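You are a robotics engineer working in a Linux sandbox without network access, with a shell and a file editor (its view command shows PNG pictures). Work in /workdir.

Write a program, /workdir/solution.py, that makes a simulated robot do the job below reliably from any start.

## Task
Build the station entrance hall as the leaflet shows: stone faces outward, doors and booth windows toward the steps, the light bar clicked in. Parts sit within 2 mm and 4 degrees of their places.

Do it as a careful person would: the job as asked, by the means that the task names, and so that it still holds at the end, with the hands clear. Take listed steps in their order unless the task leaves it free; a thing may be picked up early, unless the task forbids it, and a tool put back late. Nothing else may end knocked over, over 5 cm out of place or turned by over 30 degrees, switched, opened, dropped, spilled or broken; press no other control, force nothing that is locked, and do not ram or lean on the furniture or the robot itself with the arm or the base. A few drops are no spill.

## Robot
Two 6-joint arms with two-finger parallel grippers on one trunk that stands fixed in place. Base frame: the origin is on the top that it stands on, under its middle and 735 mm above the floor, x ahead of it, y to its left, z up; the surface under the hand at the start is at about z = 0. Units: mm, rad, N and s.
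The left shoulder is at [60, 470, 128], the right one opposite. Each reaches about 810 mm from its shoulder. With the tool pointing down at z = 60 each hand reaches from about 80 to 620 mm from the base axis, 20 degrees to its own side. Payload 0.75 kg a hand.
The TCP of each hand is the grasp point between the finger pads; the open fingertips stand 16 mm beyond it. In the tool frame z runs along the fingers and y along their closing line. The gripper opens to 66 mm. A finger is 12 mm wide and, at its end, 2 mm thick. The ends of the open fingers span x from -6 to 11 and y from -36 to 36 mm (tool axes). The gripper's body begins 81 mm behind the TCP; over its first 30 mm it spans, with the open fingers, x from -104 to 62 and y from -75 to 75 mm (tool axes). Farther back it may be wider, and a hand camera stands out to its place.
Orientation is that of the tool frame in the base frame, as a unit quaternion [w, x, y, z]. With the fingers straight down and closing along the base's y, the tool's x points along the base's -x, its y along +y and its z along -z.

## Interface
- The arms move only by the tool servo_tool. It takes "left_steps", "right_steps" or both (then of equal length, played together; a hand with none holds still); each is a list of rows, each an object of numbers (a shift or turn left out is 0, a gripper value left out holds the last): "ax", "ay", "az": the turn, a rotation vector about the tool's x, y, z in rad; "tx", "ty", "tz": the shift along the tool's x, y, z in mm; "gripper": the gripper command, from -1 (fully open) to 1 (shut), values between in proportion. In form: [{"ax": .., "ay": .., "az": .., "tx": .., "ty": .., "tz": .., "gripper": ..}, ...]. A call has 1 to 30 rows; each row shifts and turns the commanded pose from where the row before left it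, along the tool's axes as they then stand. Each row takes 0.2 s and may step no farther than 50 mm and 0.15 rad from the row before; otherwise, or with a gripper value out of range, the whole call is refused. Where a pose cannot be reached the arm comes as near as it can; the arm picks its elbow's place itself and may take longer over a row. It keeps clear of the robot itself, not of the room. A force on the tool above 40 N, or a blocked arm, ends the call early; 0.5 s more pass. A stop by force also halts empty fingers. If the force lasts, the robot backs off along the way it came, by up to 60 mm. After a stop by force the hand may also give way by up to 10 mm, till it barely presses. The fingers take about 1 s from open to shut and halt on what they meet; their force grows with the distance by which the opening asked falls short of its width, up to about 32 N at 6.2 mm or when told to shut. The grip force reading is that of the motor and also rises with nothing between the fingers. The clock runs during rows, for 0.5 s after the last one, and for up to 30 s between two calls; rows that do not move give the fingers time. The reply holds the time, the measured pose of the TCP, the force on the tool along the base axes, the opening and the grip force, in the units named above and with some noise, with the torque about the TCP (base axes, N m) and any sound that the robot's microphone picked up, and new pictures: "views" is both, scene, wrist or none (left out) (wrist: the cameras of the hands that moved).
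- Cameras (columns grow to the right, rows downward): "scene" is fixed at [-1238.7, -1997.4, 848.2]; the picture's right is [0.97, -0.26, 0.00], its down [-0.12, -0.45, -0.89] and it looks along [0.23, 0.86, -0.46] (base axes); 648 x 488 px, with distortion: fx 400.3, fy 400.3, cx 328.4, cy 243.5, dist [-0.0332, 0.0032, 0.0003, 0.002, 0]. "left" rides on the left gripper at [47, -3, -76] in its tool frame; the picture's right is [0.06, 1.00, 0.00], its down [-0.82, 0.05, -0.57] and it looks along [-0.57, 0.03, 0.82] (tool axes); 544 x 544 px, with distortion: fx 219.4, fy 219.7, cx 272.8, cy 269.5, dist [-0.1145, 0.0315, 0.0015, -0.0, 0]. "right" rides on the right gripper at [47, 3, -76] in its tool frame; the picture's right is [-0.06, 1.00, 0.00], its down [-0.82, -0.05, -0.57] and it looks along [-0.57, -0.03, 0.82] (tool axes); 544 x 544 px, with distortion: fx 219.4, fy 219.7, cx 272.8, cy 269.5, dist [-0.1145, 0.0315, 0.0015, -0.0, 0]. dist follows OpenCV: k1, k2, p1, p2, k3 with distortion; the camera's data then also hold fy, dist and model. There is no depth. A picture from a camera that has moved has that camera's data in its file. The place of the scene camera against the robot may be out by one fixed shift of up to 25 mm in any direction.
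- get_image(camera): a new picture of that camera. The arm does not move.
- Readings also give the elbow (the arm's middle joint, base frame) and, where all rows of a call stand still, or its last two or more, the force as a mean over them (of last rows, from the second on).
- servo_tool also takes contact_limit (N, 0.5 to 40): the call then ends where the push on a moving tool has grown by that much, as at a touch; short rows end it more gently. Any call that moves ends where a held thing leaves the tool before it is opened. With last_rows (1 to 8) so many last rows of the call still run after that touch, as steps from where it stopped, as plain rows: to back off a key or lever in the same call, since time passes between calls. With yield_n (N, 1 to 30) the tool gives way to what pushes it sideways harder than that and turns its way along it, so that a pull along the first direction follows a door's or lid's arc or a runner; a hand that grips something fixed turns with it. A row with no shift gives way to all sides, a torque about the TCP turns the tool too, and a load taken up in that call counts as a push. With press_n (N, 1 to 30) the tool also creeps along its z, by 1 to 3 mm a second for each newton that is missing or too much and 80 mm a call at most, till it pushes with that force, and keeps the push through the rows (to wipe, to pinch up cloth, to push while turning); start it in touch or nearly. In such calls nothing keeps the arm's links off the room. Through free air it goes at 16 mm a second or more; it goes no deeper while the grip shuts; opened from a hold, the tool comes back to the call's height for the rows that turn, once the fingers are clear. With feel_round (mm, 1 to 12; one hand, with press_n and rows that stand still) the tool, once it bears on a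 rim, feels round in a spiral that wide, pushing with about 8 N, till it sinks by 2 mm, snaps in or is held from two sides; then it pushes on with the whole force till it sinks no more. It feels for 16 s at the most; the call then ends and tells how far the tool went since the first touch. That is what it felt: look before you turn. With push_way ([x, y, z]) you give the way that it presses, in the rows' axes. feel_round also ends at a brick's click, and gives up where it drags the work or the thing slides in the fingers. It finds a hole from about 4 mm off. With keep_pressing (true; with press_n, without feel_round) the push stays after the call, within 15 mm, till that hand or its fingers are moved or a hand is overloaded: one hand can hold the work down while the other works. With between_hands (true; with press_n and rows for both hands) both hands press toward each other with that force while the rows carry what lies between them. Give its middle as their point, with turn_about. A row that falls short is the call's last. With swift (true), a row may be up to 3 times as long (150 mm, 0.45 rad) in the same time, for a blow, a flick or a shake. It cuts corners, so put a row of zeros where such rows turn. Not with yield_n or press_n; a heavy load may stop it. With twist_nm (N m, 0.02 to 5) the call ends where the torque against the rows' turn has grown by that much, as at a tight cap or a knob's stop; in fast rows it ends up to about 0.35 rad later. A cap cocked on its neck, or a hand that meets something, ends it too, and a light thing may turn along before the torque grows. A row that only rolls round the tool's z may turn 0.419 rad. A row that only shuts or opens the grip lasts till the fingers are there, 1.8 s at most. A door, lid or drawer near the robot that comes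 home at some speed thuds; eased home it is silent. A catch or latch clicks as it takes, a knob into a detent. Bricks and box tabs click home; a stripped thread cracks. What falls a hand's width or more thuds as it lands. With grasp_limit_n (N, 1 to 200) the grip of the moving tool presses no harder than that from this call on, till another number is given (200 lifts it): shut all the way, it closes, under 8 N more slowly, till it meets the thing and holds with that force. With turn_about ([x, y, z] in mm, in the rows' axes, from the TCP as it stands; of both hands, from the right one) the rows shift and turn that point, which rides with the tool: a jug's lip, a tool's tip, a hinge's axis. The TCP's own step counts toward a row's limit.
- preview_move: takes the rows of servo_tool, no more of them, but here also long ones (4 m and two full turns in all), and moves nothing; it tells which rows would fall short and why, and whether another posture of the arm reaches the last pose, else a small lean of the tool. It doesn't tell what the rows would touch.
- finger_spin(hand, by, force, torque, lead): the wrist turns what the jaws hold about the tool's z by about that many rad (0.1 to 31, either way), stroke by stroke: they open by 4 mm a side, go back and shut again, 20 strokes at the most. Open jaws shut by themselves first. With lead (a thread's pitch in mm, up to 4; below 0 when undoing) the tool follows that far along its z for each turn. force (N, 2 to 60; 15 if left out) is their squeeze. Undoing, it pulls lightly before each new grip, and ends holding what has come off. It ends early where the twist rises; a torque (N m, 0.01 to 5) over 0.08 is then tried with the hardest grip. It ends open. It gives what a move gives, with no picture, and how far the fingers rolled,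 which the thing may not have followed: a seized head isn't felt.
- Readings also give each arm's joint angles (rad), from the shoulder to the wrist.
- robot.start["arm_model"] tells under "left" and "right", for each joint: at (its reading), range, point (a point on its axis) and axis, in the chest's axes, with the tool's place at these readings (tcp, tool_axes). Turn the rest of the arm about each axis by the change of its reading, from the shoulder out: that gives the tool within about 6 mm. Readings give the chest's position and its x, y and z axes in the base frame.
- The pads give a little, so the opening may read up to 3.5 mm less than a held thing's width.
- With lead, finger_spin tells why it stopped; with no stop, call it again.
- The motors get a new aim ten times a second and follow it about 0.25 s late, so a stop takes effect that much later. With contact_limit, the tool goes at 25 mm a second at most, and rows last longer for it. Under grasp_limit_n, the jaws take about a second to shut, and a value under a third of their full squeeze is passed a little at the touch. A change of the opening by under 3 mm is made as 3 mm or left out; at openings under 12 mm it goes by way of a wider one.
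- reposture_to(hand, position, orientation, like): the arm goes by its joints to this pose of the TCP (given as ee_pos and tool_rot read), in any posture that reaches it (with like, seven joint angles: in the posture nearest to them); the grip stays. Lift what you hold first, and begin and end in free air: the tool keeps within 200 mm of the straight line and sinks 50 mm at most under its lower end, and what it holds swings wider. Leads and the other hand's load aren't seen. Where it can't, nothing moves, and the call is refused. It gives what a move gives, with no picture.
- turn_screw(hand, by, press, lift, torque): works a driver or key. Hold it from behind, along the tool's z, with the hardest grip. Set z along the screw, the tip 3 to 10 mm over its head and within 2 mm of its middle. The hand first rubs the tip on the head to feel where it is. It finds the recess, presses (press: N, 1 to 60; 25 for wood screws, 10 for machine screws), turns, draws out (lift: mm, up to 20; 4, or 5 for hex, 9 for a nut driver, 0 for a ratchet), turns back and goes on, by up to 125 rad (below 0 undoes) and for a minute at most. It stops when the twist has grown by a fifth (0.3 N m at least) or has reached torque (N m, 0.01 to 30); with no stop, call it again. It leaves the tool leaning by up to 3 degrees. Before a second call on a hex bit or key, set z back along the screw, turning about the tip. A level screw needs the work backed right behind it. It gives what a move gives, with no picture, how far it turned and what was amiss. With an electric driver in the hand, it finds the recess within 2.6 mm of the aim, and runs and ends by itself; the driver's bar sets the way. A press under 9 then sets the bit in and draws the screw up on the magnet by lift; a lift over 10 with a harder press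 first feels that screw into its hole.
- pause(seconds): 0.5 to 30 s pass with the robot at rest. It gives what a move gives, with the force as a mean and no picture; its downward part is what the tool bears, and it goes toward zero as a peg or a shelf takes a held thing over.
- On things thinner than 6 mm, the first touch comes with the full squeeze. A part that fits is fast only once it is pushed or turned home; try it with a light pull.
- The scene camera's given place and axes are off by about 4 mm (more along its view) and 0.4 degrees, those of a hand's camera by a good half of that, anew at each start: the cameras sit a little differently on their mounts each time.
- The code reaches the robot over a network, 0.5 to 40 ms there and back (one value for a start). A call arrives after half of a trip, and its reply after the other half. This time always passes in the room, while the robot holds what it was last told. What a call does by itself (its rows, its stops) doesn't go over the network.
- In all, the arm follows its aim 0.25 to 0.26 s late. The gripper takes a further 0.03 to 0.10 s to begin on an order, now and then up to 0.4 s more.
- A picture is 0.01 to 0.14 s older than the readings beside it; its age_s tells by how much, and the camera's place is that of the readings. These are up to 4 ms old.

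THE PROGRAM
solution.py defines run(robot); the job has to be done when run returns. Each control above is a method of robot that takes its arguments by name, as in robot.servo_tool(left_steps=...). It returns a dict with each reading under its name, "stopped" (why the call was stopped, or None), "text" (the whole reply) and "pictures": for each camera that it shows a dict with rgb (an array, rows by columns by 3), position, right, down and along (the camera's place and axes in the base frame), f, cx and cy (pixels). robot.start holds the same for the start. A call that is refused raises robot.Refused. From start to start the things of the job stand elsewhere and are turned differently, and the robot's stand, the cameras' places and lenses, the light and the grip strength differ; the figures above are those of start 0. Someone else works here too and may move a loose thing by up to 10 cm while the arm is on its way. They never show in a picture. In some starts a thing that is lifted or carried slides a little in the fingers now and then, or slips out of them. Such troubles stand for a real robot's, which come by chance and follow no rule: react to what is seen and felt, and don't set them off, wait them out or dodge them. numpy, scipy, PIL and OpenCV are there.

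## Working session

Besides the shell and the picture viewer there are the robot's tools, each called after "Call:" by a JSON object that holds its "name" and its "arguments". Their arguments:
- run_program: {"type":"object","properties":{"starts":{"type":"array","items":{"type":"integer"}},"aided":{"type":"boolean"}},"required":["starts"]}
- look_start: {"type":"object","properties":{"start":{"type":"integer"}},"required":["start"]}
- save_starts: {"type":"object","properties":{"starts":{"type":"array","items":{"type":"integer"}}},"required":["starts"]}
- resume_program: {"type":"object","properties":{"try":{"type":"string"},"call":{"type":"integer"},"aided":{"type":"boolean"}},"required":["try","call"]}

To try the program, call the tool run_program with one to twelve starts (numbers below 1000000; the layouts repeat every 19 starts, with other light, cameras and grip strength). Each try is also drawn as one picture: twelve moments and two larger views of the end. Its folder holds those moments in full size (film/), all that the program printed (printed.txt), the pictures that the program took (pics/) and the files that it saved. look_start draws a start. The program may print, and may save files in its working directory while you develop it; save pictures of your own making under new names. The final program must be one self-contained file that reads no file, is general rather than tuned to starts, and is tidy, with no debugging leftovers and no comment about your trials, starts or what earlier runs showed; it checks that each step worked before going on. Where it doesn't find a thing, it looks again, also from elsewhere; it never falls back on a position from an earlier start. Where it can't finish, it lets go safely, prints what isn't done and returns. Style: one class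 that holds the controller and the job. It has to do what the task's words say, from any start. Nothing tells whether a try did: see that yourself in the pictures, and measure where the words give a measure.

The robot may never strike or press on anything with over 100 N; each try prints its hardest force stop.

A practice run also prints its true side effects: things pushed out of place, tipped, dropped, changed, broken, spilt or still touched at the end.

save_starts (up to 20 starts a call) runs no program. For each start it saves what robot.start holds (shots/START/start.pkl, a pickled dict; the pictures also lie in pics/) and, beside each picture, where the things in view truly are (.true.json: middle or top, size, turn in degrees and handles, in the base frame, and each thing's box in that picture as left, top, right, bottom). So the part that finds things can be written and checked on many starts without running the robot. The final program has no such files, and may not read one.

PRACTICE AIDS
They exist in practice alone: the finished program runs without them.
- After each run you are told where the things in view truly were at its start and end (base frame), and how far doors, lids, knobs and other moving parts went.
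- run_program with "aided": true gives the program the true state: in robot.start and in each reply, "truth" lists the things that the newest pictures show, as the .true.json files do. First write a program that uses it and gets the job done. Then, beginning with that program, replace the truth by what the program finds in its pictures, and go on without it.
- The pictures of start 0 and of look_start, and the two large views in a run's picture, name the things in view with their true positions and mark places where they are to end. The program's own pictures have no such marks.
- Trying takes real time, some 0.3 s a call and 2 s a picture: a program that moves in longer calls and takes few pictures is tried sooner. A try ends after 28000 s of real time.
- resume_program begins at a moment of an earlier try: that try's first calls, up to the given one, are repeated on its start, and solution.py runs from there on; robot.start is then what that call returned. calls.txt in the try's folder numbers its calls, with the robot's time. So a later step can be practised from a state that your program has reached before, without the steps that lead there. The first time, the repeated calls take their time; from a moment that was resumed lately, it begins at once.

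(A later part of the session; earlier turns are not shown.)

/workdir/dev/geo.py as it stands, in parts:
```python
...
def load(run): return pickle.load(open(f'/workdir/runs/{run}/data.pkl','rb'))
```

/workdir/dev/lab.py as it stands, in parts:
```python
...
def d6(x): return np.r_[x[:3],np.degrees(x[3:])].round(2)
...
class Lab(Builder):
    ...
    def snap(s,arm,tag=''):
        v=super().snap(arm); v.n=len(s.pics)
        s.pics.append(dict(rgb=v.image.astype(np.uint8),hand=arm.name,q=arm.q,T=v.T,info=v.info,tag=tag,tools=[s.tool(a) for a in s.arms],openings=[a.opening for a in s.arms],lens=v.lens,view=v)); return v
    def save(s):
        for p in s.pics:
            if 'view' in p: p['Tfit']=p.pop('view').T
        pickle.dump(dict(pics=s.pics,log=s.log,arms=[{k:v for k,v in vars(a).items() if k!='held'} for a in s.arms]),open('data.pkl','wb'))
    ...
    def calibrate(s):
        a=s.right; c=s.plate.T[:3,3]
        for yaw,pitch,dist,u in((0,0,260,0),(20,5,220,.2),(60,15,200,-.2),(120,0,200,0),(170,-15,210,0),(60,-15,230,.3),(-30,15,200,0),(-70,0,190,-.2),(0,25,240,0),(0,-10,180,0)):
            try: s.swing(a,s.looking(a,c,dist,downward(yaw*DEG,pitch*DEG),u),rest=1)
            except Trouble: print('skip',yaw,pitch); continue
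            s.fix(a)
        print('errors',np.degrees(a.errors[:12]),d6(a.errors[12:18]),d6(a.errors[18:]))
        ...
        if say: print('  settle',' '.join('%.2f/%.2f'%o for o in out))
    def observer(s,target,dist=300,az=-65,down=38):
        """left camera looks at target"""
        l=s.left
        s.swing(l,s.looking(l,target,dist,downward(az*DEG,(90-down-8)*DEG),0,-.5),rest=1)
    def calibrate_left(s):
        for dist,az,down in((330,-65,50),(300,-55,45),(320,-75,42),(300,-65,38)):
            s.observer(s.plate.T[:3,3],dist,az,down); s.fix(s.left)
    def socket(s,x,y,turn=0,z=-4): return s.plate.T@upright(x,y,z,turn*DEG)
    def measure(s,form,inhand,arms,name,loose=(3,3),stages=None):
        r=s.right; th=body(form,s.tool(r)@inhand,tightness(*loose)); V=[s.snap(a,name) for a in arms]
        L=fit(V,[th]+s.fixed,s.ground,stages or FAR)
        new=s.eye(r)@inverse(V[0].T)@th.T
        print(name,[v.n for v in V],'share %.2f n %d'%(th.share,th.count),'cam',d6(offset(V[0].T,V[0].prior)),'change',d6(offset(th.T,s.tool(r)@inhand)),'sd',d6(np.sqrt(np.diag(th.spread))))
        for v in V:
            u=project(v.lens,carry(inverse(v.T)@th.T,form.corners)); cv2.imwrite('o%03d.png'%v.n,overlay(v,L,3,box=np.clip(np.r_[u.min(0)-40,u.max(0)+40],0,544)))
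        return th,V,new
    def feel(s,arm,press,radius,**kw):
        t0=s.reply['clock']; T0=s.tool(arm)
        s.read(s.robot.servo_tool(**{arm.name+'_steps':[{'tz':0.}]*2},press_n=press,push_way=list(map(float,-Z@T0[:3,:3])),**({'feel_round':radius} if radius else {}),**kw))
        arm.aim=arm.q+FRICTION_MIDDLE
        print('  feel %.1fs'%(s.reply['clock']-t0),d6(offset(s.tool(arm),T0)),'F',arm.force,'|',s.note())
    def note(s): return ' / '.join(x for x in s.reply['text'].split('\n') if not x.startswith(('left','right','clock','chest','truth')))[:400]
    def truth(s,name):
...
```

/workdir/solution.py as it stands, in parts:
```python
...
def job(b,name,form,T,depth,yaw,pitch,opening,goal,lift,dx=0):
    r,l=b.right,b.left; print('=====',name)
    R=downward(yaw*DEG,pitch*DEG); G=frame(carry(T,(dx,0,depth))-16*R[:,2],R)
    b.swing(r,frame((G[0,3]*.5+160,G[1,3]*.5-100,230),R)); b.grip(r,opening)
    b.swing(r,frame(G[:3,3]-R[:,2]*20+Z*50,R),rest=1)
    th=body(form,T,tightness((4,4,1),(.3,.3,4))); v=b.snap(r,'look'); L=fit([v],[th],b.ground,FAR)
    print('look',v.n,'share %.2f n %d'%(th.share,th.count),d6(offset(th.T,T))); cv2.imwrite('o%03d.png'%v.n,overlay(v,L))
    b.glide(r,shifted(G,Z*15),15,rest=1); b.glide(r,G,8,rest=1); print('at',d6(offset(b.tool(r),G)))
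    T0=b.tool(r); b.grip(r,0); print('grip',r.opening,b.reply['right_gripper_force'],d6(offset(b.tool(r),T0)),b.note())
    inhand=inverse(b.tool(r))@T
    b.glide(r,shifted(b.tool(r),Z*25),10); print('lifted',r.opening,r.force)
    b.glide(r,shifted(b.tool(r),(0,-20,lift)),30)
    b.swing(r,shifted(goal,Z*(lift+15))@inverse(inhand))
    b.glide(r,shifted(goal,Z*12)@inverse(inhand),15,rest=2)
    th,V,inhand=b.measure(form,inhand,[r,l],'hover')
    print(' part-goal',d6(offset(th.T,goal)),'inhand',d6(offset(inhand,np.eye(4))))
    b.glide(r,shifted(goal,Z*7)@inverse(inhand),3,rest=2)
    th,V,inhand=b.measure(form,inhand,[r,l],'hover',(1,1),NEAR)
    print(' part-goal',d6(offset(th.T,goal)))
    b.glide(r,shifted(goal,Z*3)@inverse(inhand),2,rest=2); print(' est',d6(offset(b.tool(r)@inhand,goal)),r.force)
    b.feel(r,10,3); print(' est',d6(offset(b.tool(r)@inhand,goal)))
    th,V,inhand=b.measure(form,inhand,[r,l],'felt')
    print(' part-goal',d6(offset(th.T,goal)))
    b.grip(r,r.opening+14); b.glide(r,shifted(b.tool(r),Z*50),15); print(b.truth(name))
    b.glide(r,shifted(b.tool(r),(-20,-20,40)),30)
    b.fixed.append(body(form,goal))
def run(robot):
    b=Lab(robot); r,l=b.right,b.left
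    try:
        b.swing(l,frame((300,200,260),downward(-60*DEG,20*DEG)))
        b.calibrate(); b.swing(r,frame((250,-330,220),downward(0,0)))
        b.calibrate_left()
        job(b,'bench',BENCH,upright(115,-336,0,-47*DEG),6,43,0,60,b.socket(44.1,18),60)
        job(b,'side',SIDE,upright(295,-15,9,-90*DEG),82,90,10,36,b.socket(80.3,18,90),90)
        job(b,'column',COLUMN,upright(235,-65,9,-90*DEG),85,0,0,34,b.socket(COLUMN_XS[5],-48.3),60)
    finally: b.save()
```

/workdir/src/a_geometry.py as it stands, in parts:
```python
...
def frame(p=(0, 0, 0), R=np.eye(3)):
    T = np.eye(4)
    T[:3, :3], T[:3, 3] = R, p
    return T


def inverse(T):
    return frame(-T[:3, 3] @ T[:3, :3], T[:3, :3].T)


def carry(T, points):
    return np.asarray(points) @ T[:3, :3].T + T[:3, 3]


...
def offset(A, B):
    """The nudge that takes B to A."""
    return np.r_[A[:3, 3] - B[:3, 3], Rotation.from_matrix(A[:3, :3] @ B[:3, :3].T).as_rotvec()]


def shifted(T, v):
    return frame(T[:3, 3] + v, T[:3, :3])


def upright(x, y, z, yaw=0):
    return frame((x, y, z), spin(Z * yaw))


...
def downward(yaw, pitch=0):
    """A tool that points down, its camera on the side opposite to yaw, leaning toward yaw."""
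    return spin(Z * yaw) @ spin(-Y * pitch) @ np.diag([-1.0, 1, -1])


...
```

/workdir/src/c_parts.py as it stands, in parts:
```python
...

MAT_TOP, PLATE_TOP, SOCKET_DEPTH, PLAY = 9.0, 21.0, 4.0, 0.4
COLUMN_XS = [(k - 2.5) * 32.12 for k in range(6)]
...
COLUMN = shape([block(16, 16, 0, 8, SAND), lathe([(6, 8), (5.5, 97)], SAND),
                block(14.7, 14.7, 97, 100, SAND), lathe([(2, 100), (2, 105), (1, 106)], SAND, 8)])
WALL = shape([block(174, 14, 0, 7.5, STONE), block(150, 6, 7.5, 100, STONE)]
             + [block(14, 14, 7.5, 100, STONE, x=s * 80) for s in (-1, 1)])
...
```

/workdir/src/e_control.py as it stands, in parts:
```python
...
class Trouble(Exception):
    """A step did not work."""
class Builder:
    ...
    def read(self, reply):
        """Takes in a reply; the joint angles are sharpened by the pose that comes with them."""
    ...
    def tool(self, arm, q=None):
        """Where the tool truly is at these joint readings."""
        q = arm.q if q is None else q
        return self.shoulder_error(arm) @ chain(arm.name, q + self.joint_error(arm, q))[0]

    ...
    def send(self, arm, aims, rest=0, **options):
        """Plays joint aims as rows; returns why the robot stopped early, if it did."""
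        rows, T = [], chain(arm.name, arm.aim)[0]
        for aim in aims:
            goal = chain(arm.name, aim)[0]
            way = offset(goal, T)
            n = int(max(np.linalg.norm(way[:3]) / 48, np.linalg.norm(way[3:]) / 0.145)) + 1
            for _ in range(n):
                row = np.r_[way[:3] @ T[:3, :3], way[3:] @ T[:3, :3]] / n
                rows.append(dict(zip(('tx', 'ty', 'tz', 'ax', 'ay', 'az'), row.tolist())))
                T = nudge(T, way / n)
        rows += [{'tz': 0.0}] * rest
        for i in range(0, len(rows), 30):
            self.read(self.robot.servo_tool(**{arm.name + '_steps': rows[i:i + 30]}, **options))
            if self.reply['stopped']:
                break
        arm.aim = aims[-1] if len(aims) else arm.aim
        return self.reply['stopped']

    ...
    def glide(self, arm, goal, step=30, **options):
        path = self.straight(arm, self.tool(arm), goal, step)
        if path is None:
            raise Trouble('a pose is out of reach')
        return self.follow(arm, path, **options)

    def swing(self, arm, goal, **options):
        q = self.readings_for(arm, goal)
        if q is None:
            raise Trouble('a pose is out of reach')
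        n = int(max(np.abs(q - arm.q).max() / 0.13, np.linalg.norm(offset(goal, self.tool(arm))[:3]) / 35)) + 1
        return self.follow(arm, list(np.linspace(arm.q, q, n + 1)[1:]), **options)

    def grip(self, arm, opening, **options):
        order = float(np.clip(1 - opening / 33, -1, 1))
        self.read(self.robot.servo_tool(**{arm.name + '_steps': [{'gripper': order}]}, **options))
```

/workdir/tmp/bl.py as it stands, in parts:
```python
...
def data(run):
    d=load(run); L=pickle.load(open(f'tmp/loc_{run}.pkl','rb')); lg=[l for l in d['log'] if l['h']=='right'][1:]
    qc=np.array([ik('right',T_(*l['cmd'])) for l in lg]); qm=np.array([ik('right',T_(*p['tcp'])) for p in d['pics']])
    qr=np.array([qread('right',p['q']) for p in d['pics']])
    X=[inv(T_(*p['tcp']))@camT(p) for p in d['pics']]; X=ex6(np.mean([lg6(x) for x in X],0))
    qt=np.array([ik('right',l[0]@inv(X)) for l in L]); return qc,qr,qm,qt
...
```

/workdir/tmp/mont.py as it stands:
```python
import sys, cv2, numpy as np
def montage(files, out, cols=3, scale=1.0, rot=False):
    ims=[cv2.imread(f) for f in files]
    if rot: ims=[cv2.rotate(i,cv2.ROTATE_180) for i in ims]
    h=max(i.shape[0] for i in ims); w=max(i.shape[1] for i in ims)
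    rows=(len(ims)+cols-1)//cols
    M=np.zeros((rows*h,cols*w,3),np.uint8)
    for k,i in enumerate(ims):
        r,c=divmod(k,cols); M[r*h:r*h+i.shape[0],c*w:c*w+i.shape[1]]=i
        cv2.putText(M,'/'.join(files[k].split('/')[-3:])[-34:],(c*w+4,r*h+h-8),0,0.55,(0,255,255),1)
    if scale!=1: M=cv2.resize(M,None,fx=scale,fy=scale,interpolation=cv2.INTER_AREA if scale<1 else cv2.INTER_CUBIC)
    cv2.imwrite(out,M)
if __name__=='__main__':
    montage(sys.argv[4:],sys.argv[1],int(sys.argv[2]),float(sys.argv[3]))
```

View /workdir/runs/010_start10/film.png

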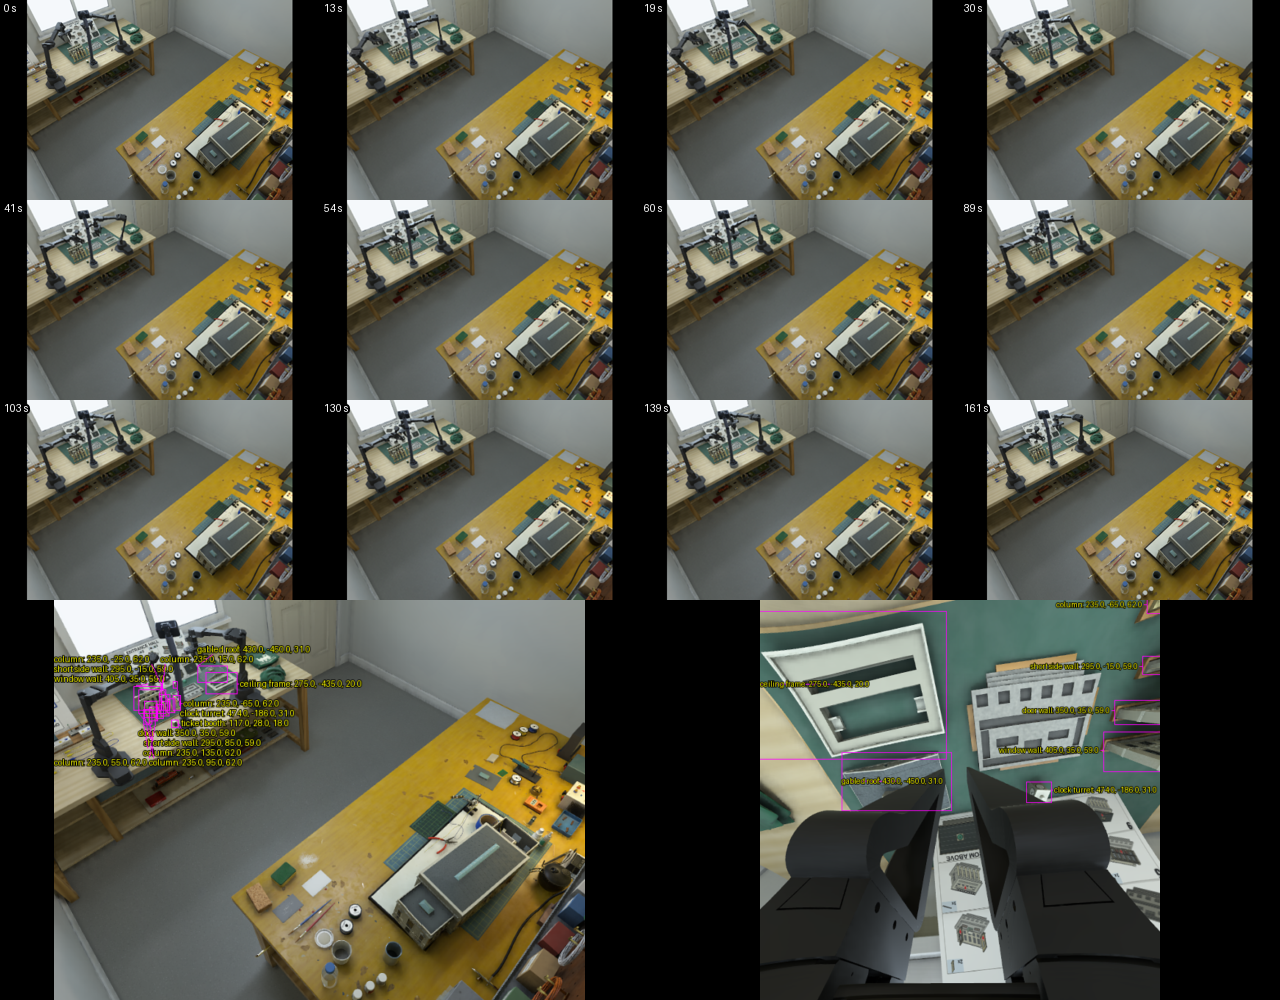

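```bash
cd /workdir; cat > tmp/lg.py <<'E'
import pickle,numpy as np,sys
np.set_printoptions(precision=2,suppress=True,linewidth=200)
d=pickle.load(open(sys.argv[1]+'/data.pkl','rb')); L=d['log']
for i in range(int(sys.argv[2]),min(len(L),int(sys.argv[3]))):
    r=L[i]['rep']; n=' / '.join(x for x in r['text'].split('\n') if not x.startswith(('left_','right_','clock','chest','truth','right joints','left joints')))[:330]
    print(i,r['clock'],r['right_ee_pos'],'lag',np.degrees(L[i]['aim'][0]-L[i]['q'][0]).round(1) if 0 else '',r['right_contact_force'],r['right_grip_width'],n)
E
python tmp/lg.py runs/010_start10 14 70
```

```text
14 37.6 [248.9, -332.6, 220.3] lag  [2.0, 1.5, 0.9] 66.0 
15 39.2 [248.8, -332.7, 220.2] lag  [1.0, 1.3, 0.6] 66.0 
16 41.4 [218.4, -269.3, 229.0] lag  [-2.2, -2.2, -1.9] 66.0 
17 42.3 [219.2, -268.3, 229.2] lag  [-0.9, -1.3, -3.1] 60.0 
18 44.2 [121.4, -336.2, 94.6] lag  [1.0, 2.0, 1.3] 60.0 
19 45.4 [118.8, -337.2, 58.8] lag  [-0.8, 0.1, 0.5] 60.0 right hand out of reach, approached as far as the arm can: row 3 (row 3: the arm would meet the robot's body; short by 8.0 mm and 0.0 rad)
20 46.1 [118.8, -336.9, 55.6] lag  [0.5, -0.5, 2.3] 60.0 right hand out of reach, approached as far as the arm can: row 1 (row 1: the arm would meet the robot's body; short by 3.0 mm and 0.0 rad)
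21 47.4 [118.6, -337.7, 55.2] lag  [-0.2, 0.0, 0.5] 0.0 
22 48.5 [118.8, -336.5, 81.8] lag  [-0.4, -0.3, -2.4] 0.0 
23 49.6 [120.5, -356.5, 141.8] lag  [-1.4, -0.4, -1.1] 0.0 
24 51.7 [372.2, -248.7, 145.9] lag  [-3.0, -1.7, -1.3] 0.0 
25 53.6 [370.8, -244.1, 84.2] lag  [0.5, 0.5, 1.4] 0.0 
26 57.7 [362.9, -247.2, 91.3] lag  [3.7, 1.9, -0.5] 0.0 
27 59.6 [362.1, -246.3, 90.5] lag  [3.5, 1.0, -0.3] 0.0 
28 80.4 [363.5, -245.3, 38.2] lag  [-5.1, -0.1, 8.2] 0.0 the right tool went since the first touch: [0.0, -0.5, 0.0]
29 82.1 [363.9, -244.2, 38.8] lag  [0.5, 1.3, 1.1] 13.9 
30 83.4 [365.8, -250.4, 82.5] lag  [-0.1, 0.2, -1.9] 13.9 
31 84.3 [347.2, -273.4, 119.5] lag  [1.6, 1.7, -0.1] 13.9 
32 89.2 [311.2, -111.1, 226.9] lag  [-2.7, -3.0, -2.6] 13.9 
33 90.6 [311.9, -110.7, 227.2] lag  [2.2, 1.8, 1.7] 36.0 
34 91.7 [302.9, -45.6, 190.6] lag  [-2.5, -4.8, -1.6] 36.0 right hand out of reach, approached as far as the arm can: row 3 (row 3: the arm would meet the other arm; short by 29.0 mm and 0.0 rad)
35 92.4 [303.8, -44.4, 190.8] lag  [-1.1, -2.4, -1.2] 36.0 right hand out of reach, approached as far as the arm can: row 1 (row 1: the arm would meet the other arm; short by 18.0 mm and 0.017 rad)
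36 93.3 [305.6, -41.1, 186.9] lag  [0.2, -0.9, 1.7] 36.0 right hand out of reach, approached as far as the arm can: row 2 (row 2: the arm would meet the other arm; short by 6.0 mm and 0.0 rad)
37 94.5 [306.5, -40.9, 186.4] lag  [1.3, -1.0, 2.5] 0.0 
38 95.2 [306.6, -40.8, 186.3] lag  [0.9, 0.5, 1.7] 0.0 right hand out of reach, approached as far as the arm can: row 1 (row 1: the arm would meet the other arm; short by 15.0 mm and 0.017 rad)
39 96.5 [298.6, -56.1, 242.4] lag  [-4.6, -0.9, -28.7] 0.0 
40 98.0 [301.0, -69.7, 249.4] lag  [-1.1, -1.5, -0.3] 0.0 stops so far: 1, the hardest at 51 N / stopped in row 6 (right hand): the force on the tool passed its limit at 51 N (the readings are from after the stop) (hand on the other arm); the commanded pose is now the measured one
41 102.9 [391.1, -267.9, 202.6] lag  [0.0, 0.7, 1.4] 0.0 stops so far: 1, the hardest at 51 N
42 105.2 [397.0, -263.2, 198.6] lag  [-3.4, -1.6, -1.7] 0.0 stops so far: 1, the hardest at 51 N
43 107.6 [393.5, -268.2, 192.7] lag  [4.1, 2.7, 0.9] 0.0 stops so far: 1, the hardest at 51 N
44 120.1 [393.7, -271.4, 120.0] lag  [-0.5, 0.8, 0.7] 0.0 stops so far: 1, the hardest at 51 N
45 121.4 [393.4, -271.7, 118.3] lag  [-1.4, -0.6, 0.5] 13.9 stops so far: 1, the hardest at 51 N
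46 122.7 [392.1, -272.5, 162.3] lag  [-1.0, 0.4, -2.0] 13.9 stops so far: 1, the hardest at 51 N
47 123.6 [372.9, -293.4, 200.8] lag  [3.5, 1.8, 0.6] 13.9 stops so far: 1, the hardest at 51 N
48 129.9 [280.6, -133.9, 229.4] lag  [-2.2, -4.6, -2.2] 13.9 stops so far: 1, the hardest at 51 N
49 131.0 [281.0, -133.2, 230.1] lag  [-1.0, -2.9, -2.4] 34.1 stops so far: 1, the hardest at 51 N
50 132.2 [279.4, -100.6, 204.4] lag  [2.6, -17.9, 7.0] 34.1 right hand out of reach, approached as far as the arm can: row 3 (row 3: the arm would meet the other arm; short by 25.0 mm and 0.0 rad) / stops so far: 1, the hardest at 51 N
51 133.3 [279.4, -95.5, 186.7] lag  [6.8, -19.2, 19.2] 34.1 right hand out of reach, approached as far as the arm can: row 3 (row 3: the arm would meet the other arm; short by 4.0 mm and 0.0 rad) / stops so far: 1, the hardest at 51 N
52 134.0 [279.2, -95.5, 186.2] lag  [7.0, -18.5, 17.4] 34.1 right hand out of reach, approached as far as the arm can: row 1 (row 1: the arm would meet the other arm; short by 6.0 mm and 0.0 rad) / stops so far: 1, the hardest at 51 N
53 135.3 [278.9, -95.4, 185.9] lag  [7.9, -20.9, 16.0] 0.0 stops so far: 1, the hardest at 51 N
54 136.0 [276.8, -97.4, 186.5] lag  [5.3, -22.3, 11.5] 0.0 right hand out of reach, approached as far as the arm can: row 1 (row 1: the arm would meet the other arm; short by 16.0 mm and 0.017 rad) / stops so far: 1, the hardest at 51 N
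55 136.8 [276.5, -97.6, 186.6] lag  [5.8, -21.0, 11.0] 0.0 right hand out of reach, approached as far as the arm can: row 1 (row 1: the arm would meet the other arm; short by 19.0 mm and 0.017 rad) / stops so far: 1, the hardest at 51 N
56 138.9 [328.9, -272.7, 247.3] lag  [2.7, 3.0, 1.6] 0.0 stops so far: 1, the hardest at 51 N
57 140.6 [345.6, -311.9, 204.4] lag  [2.9, 1.9, 2.4] 0.0 stops so far: 1, the hardest at 51 N
58 142.7 [353.2, -308.9, 197.4] lag  [-3.8, -2.2, -1.5] 0.0 stops so far: 1, the hardest at 51 N
59 144.5 [354.2, -307.1, 194.8] lag  [2.5, 1.5, 1.3] 0.0 stops so far: 1, the hardest at 51 N
60 157.0 [354.3, -308.7, 119.5] lag  [0.0, 1.0, 1.6] 0.0 stops so far: 1, the hardest at 51 N
61 158.3 [354.0, -308.7, 119.4] lag  [-0.3, 0.7, -0.2] 13.9 stops so far: 1, the hardest at 51 N
62 159.6 [353.3, -309.9, 164.1] lag  [-0.3, -0.2, -2.6] 13.9 stops so far: 1, the hardest at 51 N
63 160.6 [333.7, -332.4, 202.7] lag  [-1.0, 1.4, -2.0] 13.9 stops so far: 1, the hardest at 51 N
```

```bash
cd /workdir; python - <<'E'
s=open('src/e_control.py').read()
s=s.replace('''            if self.reply['stopped']:
                break
''','''            if 'out of reach' in self.reply['text']:
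                arm.aim = arm.q + FRICTION_MIDDLE
                raise Trouble('the arm fell short')
            if self.reply['stopped']:
                break
''')
open('src/e_control.py','w').write(s)
s=open('dev/lab.py').read()
s=s.replace("def observer(s,target,dist=300,az=-65,down=38)","def park(s): s.swing(s.left,frame((260,290,230),downward(-60*DEG,30*DEG)))\n    def observer(s,target,dist=340,az=-65,down=33)")
s=s.replace("((330,-65,50),(300,-55,45),(320,-75,42),(300,-65,38))","((350,-65,48),(330,-55,42),(340,-75,40),(340,-65,33))")
s=s.replace("('left','right','clock','chest','truth')","('left_','right_','clock','chest','truth','right joints','left joints')")
open('dev/lab.py','w').write(s)
s=open('solution.py').read()
s=s.replace("    b.swing(r,frame((G[0,3]","    b.park(); b.swing(r,frame((G[0,3]")
s=s.replace("    th,V,inhand=b.measure(form,inhand,[r,l],'hover')\n","    b.observer(b.plate.T[:3,3]+Z*20)\n    th,V,inhand=b.measure(form,inhand,[r,l],'hover')\n")
s=s.replace("upright(115,-336,0,-47*DEG),6,43,0,60,b.socket(44.1,18),60","upright(151,-40,0,2*DEG),6,92,0,60,b.socket(44.1,18,0),130")
s=s.replace("        b.calibrate_left()\n","""        b.calibrate_left()
        for rows in ([{'tz':100.},{'tx':130.,'ty':-50.,'tz':80.}],[{'tz':10.}]):
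            p=robot.preview_move(right_steps=rows); print({k:v for k,v in p.items() if k!='pictures'})
""")
s=s.replace("b.glide(r,shifted(b.tool(r),(0,-20,lift)),30)","b.glide(r,shifted(b.tool(r),(0,-.6*lift,lift)),30)")
s=s.replace("82,90,10,36,b.socket(80.3,18,90),90","82,90,10,36,b.socket(80.3,18,90),50")
open('solution.py','w').write(s)
E
```

```text
(no output)
```

Call:
{"name": "run_program", "arguments": {"starts": [10], "aided": true}}

```text
start 10: the program ran to its end; ended at 192 s after 110 calls; force stops 0; side effects: none; picture: runs/011_start10/film.png
truly, at the start (base frame, mm): window wall middle [405.0, 35.0, 59.0], turned -90.0 degrees; door wall middle [350.0, 35.0, 59.0], turned -90.0 degrees; short side wall middle [295.0, 85.0, 59.0], turned -90.0 degrees; double bench middle [151.0, -40.0, 9.0], turned 2.0 degrees; short side wall middle [295.0, -15.0, 59.0], turned -90.0 degrees; double bench middle [115.0, -336.0, 9.0], turned -47.0 degrees; ticket booth middle [117.0, 28.0, 18.0], turned -178.0 degrees; column middle [235.0, 135.0, 62.0], turned -90.0 degrees; column middle [235.0, 95.0, 62.0], turned -90.0 degrees; column middle [235.0, 55.0, 62.0], turned -90.0 degrees; column middle [235.0, 15.0, 62.0], turned -90.0 degrees; column middle [235.0, -25.0, 62.0], turned -90.0 degrees; column middle [235.0, -65.0, 62.0], turned -90.0 degrees; ceiling frame middle [275.0, -435.0, 20.0], turned -90.0 degrees; gabled roof middle [430.0, -450.0, 31.0], turned -90.0 degrees; clock turret middle [474.0, -186.0, 31.0], turned -12.0 degrees
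truly, at the end (base frame, mm): window wall middle [405.0, 35.0, 59.0], turned -90.0 degrees; door wall middle [350.0, 35.0, 59.0], turned -90.0 degrees; short side wall middle [295.0, 85.0, 59.0], turned -90.0 degrees; double bench middle [370.0, -243.0, 25.0], turned -90.0 degrees; short side wall middle [370.0, -280.0, 66.0], turned 0.0 degrees; double bench middle [115.0, -336.0, 9.0], turned -47.0 degrees; ticket booth middle [117.0, 28.0, 18.0], turned -178.0 degrees; column middle [235.0, 135.0, 62.0], turned -90.0 degrees; column middle [235.0, 95.0, 62.0], turned -90.0 degrees; column middle [235.0, 55.0, 62.0], turned -90.0 degrees; column middle [235.0, 15.0, 62.0], turned -90.0 degrees; column middle [235.0, -25.0, 62.0], turned -90.0 degrees; column middle [304.0, -279.0, 69.0], turned -91.0 degrees; ceiling frame middle [275.0, -435.0, 20.0], turned -90.0 degrees; gabled roof middle [430.0, -450.0, 31.0], turned -90.0 degrees; clock turret middle [474.0, -186.0, 31.0], turned -12.0 degrees

at [ 0.31  0.14 -0.83  0.04 -0.07 -0.05]
grip 4.3 32.6 [-0.75  0.18 -0.1   0.07  0.2   0.16] 
lifted 4.3 [ 1.  -0.3 -2.8]
hover [22, 23] share 0.57 n 186 cam [ 0.08  0.56  1.26 -0.26 -0.12  0.19] change [ 1.57 -3.67  3.14 -3.05  0.   -5.51] sd [0.32 0.14 0.52 0.17 0.38 0.29]
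 part-goal [ 0.46 -2.46 13.33 -2.73 -0.02 -5.2 ] inhand [ 15.36   2.61  93.56 176.94   9.33 -15.45]
hover [24, 25] share 0.59 n 194 cam [ 0.44  0.8   0.95 -0.34 -0.01  0.19] change [-0.64  2.43  1.12  1.94 -0.25  1.56] sd [0.3  0.12 0.37 0.15 0.26 0.32]
 part-goal [-0.19  4.16  9.45  2.31 -0.39  1.35]
 est [-0.94  1.44  5.27  0.04 -0.08  0.35] [-4.9 -3.2  3.1]
  feel 17.1s [ 0.15 -0.74 -0.54  0.4  -1.01 -1.81] F [ 2.4 -0.1 10.3] | the right tool went since the first touch: [-0.3, -1.2, -0.5]
 est [ 0.91  1.42  4.71  0.44 -1.09 -1.47]
felt [26, 27] share 0.67 n 155 cam [ 0.13  0.12  1.36 -0.25 -0.1   0.11] change [ 0.97 -5.48  1.65 -2.99  0.91  0.68] sd [0.29 0.14 0.44 0.14 0.32 0.35]
 part-goal [ 1.88 -4.06  6.36 -2.56 -0.21 -0.76]
[([295.0, 85.0, 59.0], -90.0, 0, [9.0, 109.0]), ([370.0, -281.0, 66.0], 0.0, 1, [16.0, 116.0])]
===== column
look 28 share 0.82 n 101 [-0.29 -0.19 -0.68 -0.02  0.33 -0.14]
at [-0.48  0.62 -1.05  0.13  0.01 -0.43]
grip 11.3 32.0 [-0.52 -0.63 -0.19 -0.25 -0.03  0.12] 
lifted 11.3 [ 0.7 -0.3 -2.4]
hover [29, 30] share 0.70 n 203 cam [-1.17  0.09  0.66 -0.26 -0.03  0.04] change [-1.64  0.01  3.41  0.05 -0.62 -0.11] sd [0.17 0.13 0.35 0.09 0.17 1.31]
 part-goal [-4.05  0.12 13.74  0.15 -0.46  0.22] inhand [  -0.38    0.92   97.06 -127.04  127.39   -1.1 ]
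hover [31, 32] share 0.71 n 205 cam [-1.28 -0.12  0.48 -0.24 -0.02  0.04] change [-1.05 -0.87 -0.03 -0.23  0.04 -0.08] sd [0.16 0.12 0.33 0.09 0.16 0.78]
 part-goal [-1.43 -0.87  6.36 -0.34 -0.04  0.23]
 est [-0.34  1.29  3.34  0.35  0.2  -0.38] [0.5 0.  1.4]
  feel 17.5s [ 1.2   1.29 -4.67 -0.11  0.12 -0.94] F [-2.8 -3.1 11.2] | the right tool went since the first touch: [0.9, 0.9, -1.2]
 est [ 0.67  2.4  -1.32  0.24  0.32 -1.33]
felt [33, 34] share 0.71 n 180 cam [-1.12 -0.03  0.65 -0.3  -0.03  0.2 ] change [-1.84 -2.23  3.93 -1.32  0.03  1.31] sd [0.17 0.12 0.42 0.09 0.19 1.31]
 part-goal [-1.17  0.16  2.6  -1.08  0.34 -0.02]
[([235.0, 135.0, 62.0], -90.0, 0, [9.0, 115.0]), ([235.0, 95.0, 62.0], -90.0, 0, [9.0, 115.0]), ([235.0, 55.0, 62.0], -90.0, 0, [9.0, 115.0]), ([235.0, 15.0, 62.0], -90.0, 0, [9.0, 115.0]), ([235.0, -25.0, 62.0], -90.0, 0, [9.0, 115.0]), ([304.0, -279.0, 69.0], -91.0, 0, [16.0, 122.0])]
```

```bash
cd /workdir; sed -n 16,32p runs/011_start10/printed.txt | cut -c1-900; cd runs/011_start10; python ../../tmp/mont.py ../../tmp/m.png 4 1 o017.png o018.png o024.png o025.png o031.png o032.png o033.png o034.png
```

```text
{'stopped': None, 'text': "right hand would fall short: row 2 (row 2: the arm would meet the robot's body; short by 65.0 mm and 0.0 rad; no clear posture reaches the last pose from here)", 'right hand would fall short': "row 2 (row 2: the arm would meet the robot's body; short by 65.0 mm and 0.0 rad; no clear posture reaches the last pose from here)", 'truth': [{'name': 'window wall', 'centre': [405.0, 35.0, 59.0], 'size': [174.0, 14.0, 100.0], 'yaw': -90.0, 'tilt': 0, 'foot_top_z': [9.0, 109.0]}, {'name': 'door wall', 'centre': [350.0, 35.0, 59.0], 'size': [174.0, 14.0, 100.0], 'yaw': -90.0, 'tilt': 0, 'foot_top_z': [9.0, 109.0]}, {'name':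 'short side wall', 'centre': [295.0, 85.0, 59.0], 'size': [46.0, 12.0, 100.0], 'yaw': -90.0, 'tilt': 0, 'foot_top_z': [9.0, 109.0]}, {'name': 'short side wall', 'centre': [295.0, -15.0, 59.0], 'size': [46.0, 12.0, 100.0], 'yaw': -90.0, 'tilt': 0, 'foo
{'stopped': None, 'text': 'every row is in reach', 'every row is in reach': '', 'truth': [{'name': 'window wall', 'centre': [405.0, 35.0, 59.0], 'size': [174.0, 14.0, 100.0], 'yaw': -90.0, 'tilt': 0, 'foot_top_z': [9.0, 109.0]}, {'name': 'door wall', 'centre': [350.0, 35.0, 59.0], 'size': [174.0, 14.0, 100.0], 'yaw': -90.0, 'tilt': 0, 'foot_top_z': [9.0, 109.0]}, {'name': 'short side wall', 'centre': [295.0, 85.0, 59.0], 'size': [46.0, 12.0, 100.0], 'yaw': -90.0, 'tilt': 0, 'foot_top_z': [9.0, 109.0]}, {'name': 'short side wall', 'centre': [295.0, -15.0, 59.0], 'size': [46.0, 12.0, 100.0], 'yaw': -90.0, 'tilt': 0, 'foot_top_z': [9.0, 109.0]}, {'name': 'double bench', 'centre': [115.0, -336.0, 9.0], 'size': [36.0, 14.0, 17.0], 'yaw': -47.0, 'tilt': 0, 'foot_top_z': [0.0, 17.0]}, {'name': 'ticket booth', 'centre': [117.0, 28.0, 18.0], 'size': [32.0, 20.0, 36.0], 'yaw': -178.0, 'tilt': 0, '
===== bench
look 14 share 0.67 n 116 [-0.75 -0.28  0.63 -0.1   0.01 -0.05]
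at [ 0.42  0.03 -1.3  -0.2  -0.09 -0.03]
grip 33.1 33.2 [-0.2   0.01 -0.08  0.01  0.09  0.21] 
lifted 33.1 [-0.7 -0.6 -1.4]
hover [15, 16] share 0.45 n 112 cam [-0.12 -0.2  -0.57 -0.13 -0.03 -0.08] change [-2.49 -0.76 -4.53  3.41 16.88  2.24] sd [0.3  0.27 0.88 2.09 1.14 1.  ]
 part-goal [-2.53  0.66  6.42  3.56 17.12  1.92] inhand [   2.34   -0.05   24.63  114.6  -118.97  -13.64]
hover [17, 18] share 0.25 n 97 cam [ 0.5  -0.19 -0.78 -0.09 -0.1  -0.12] change [ 2.25  0.54 -1.04 -0.34 -1.87  0.42] sd [0.48 0.23 0.56 0.74 0.89 0.75]
 part-goal [ 1.86  0.03  6.75 -0.22 -2.14  0.29]
 est [-1.77 -1.49  1.57 -0.43 -0.02  0.16] [-2.  -1.6  0.6]
  feel 17.5s [ 1.86  2.02 -5.77  1.02 -1.    1.94] F [-4.  -2.6  9. ] | the right tool went since the first touch: [-0.5, 0.0, -2.4]
 est [ 0.53  1.17 -4.1   0.59 -1.03  2.1 ]
felt [19, 20] share 0.26 n 74 cam [ 0.37 -0.78 -0.59 -0.13 -0.14  0.08] change [ -3.11  -0.15   7.3    1.33 -11.1   -1.43] sd [1.06 3.   1.46 2.01 1.92 2.01]
 part-goal [ -2.58   1.03   3.19   1.71 -12.16   0.71]
[([370.0, -243.0, 25.0], -90.0, 0, [16.0, 33.0]), ([115.0, -336.0, 9.0], -47.0, 0, [0.0, 17.0])]
```

View /workdir/tmp/m.png

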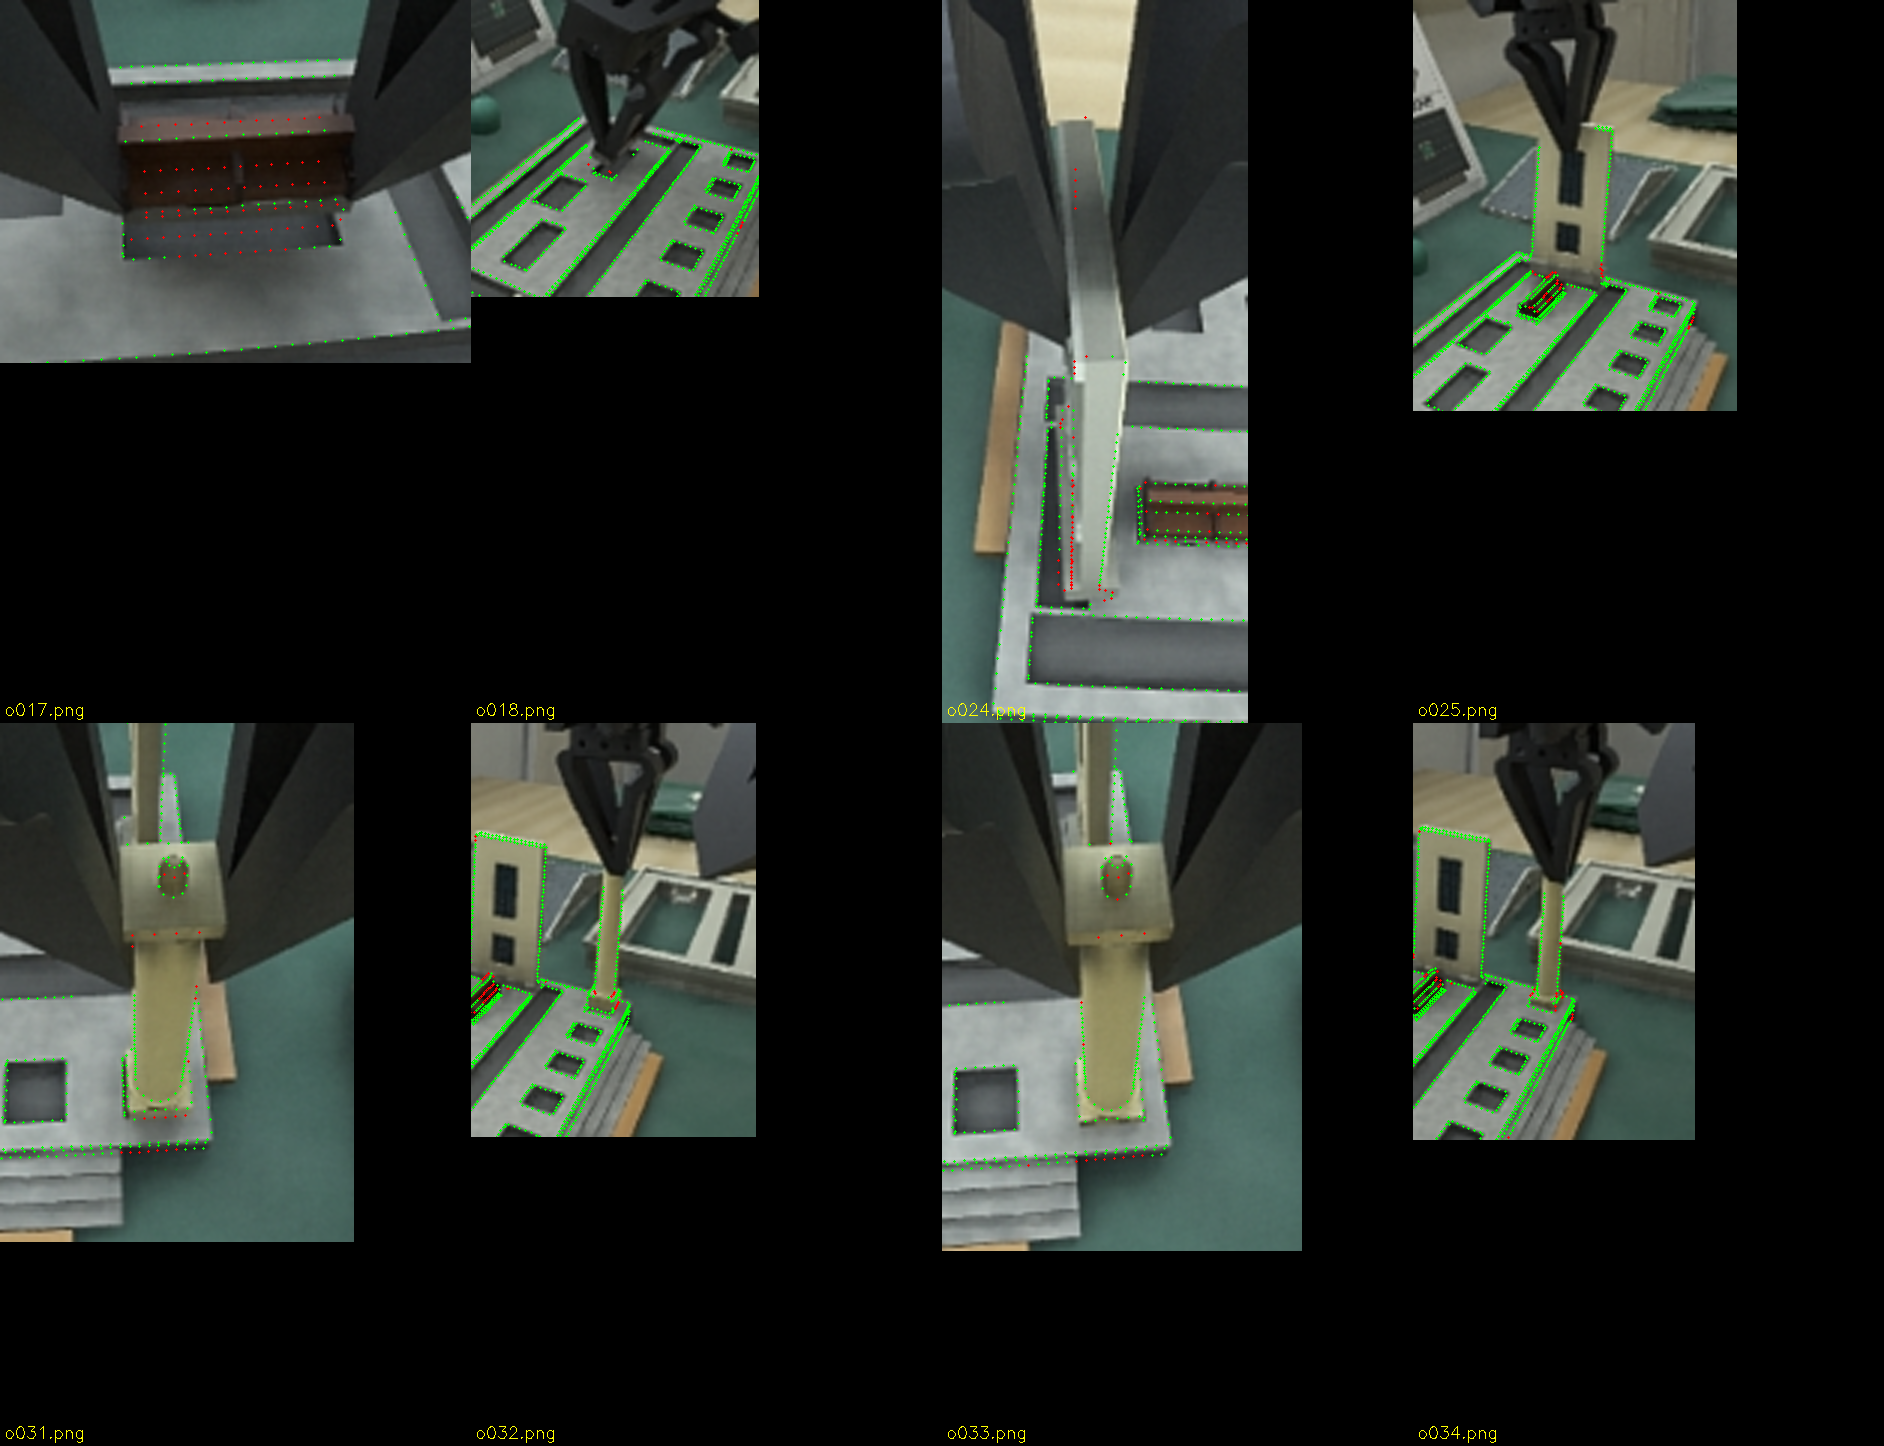

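```bash
cd /workdir; sed -i 's/MAT_TOP, PLATE_TOP, SOCKET_DEPTH, PLAY = 9.0, 21.0, 4.0, 0.4/MAT_TOP, PLATE_TOP, SOCKET_DEPTH, PLAY = 9.0, 21.0, 5.0, 0.4/' src/c_parts.py
sed -i 's/def socket(s,x,y,turn=0,z=-4)/def socket(s,x,y,turn=0,z=-5)/' dev/lab.py
cat >> dev/lab.py <<'E'
    def tr(s,name,near):
        c=[t for t in s.reply.get('truth',[]) if name in t['name']]
        if not c: return None
        t=min(c,key=lambda t:np.linalg.norm(np.array(t['centre'][:2])-near[:2])); return t['centre'][:2],t['yaw'],t['tilt'],t['foot_top_z'][0]
    def take(s,T,depth,yaw,pitch,opening,dx=0,dy=0,lift=60,back=.6,force=200):
        r=s.right; R=downward(yaw*DEG,pitch*DEG); G=frame(carry(T,(dx,dy,depth))-16*R[:,2],R)
        s.park(); s.glide(r,frame((*s.tool(r)[:2,3],max(200,s.tool(r)[2,3])),s.tool(r)[:3,:3])) if s.tool(r)[2,3]<190 else 0
        s.swing(r,frame((G[0,3]*.5+160,G[1,3]*.5-110,220),R)); s.grip(r,opening)
        s.swing(r,frame(G[:3,3]-R[:,2]*20+Z*40,R),rest=1); s.snap(r,'look')
        s.glide(r,shifted(G,Z*15),15,rest=1); s.glide(r,G,8,rest=1); print('at',d6(offset(s.tool(r),G)))
        T0=s.tool(r); s.grip(r,0,grasp_limit_n=force); print('grip',r.opening,s.reply['right_gripper_force'],d6(offset(s.tool(r),T0)),s.note())
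        inhand=inverse(s.tool(r))@T
        s.glide(r,shifted(s.tool(r),Z*25),10); print('lifted',r.opening,r.force,s.note())
        s.glide(r,shifted(s.tool(r),(0,-back*lift,lift)),30); return inhand
E
cat > solution.py <<'E'
import sys; sys.path.insert(0,'/workdir/dev')
from lab import *
def trials(b,name,form,inhand,goal,lift):
    r,l=b.right,b.left; p=goal[:3,3]
    b.swing(r,shifted(goal,Z*lift)@inverse(inhand)); b.glide(r,shifted(goal,Z*12)@inverse(inhand),15,rest=2)
    b.observer(b.plate.T[:3,3]+Z*20)
    th,V,inhand=b.measure(form,inhand,[r,l],'hover',((3,3,.7),2)); print(' part-goal',d6(offset(th.T,goal)),b.tr(name,p))
    est=lambda:d6(offset(b.tool(r)@inhand,goal))
    def to(T,step,rest=2,**kw): b.glide(r,T@inverse(inhand),step,rest=rest,**kw)
    for mode in ('straight','feel'):
      for o in ((0,0),(1,0),(-1,0),(0,1),(0,-1),(2,0),(0,2),(-1.5,-1.5),(0,0)):
        G=shifted(goal,(*o,0)); to(shifted(G,Z*12),4); to(shifted(G,Z*7.5),2); e0=est()
        to(shifted(G,Z*3.5),1.5); e1=est(); t1=b.tr(name,p)
        to(shifted(G,-Z*3),2)
        print(mode,o,'above',e0,'touch',e1[:3],'end',est(),r.force,b.tr(name,p))
        if mode=='feel' and b.tr(name,p)[3]>17.5:
            b.feel(r,8,3); print('     ',est(),b.tr(name,p))
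        to(shifted(b.tool(r)@inhand,Z*11),4,0)
      th,V,inhand=b.measure(form,inhand,[r,l],'again',((3,3,.7),2))
    to(shifted(goal,Z*7.5),2); to(shifted(goal,-Z*3),2)
    if b.tr(name,p)[3]>17.5: b.feel(r,8,3)
    b.grip(r,r.opening+14); b.glide(r,shifted(b.tool(r),Z*50),15); print(b.tr(name,p))
def run(robot):
    b=Lab(robot); r,l=b.right,b.left
    try:
        b.park(); b.calibrate(); b.swing(r,frame((250,-330,220),downward(0,0)))
        b.calibrate_left()
        print('== door'); ih=b.take(upright(350,35,9,-90*DEG),84,90,25,40,lift=95,back=1.3); trials(b,'door',WALL,ih,b.socket(0,-14.2),60)
        print('== column'); ih=b.take(upright(235,-65,9,-90*DEG),85,0,0,34); trials(b,'column',COLUMN,ih,b.socket(COLUMN_XS[5],-48.3),40)
    finally: b.save()
E
```

```text
(no output)
```

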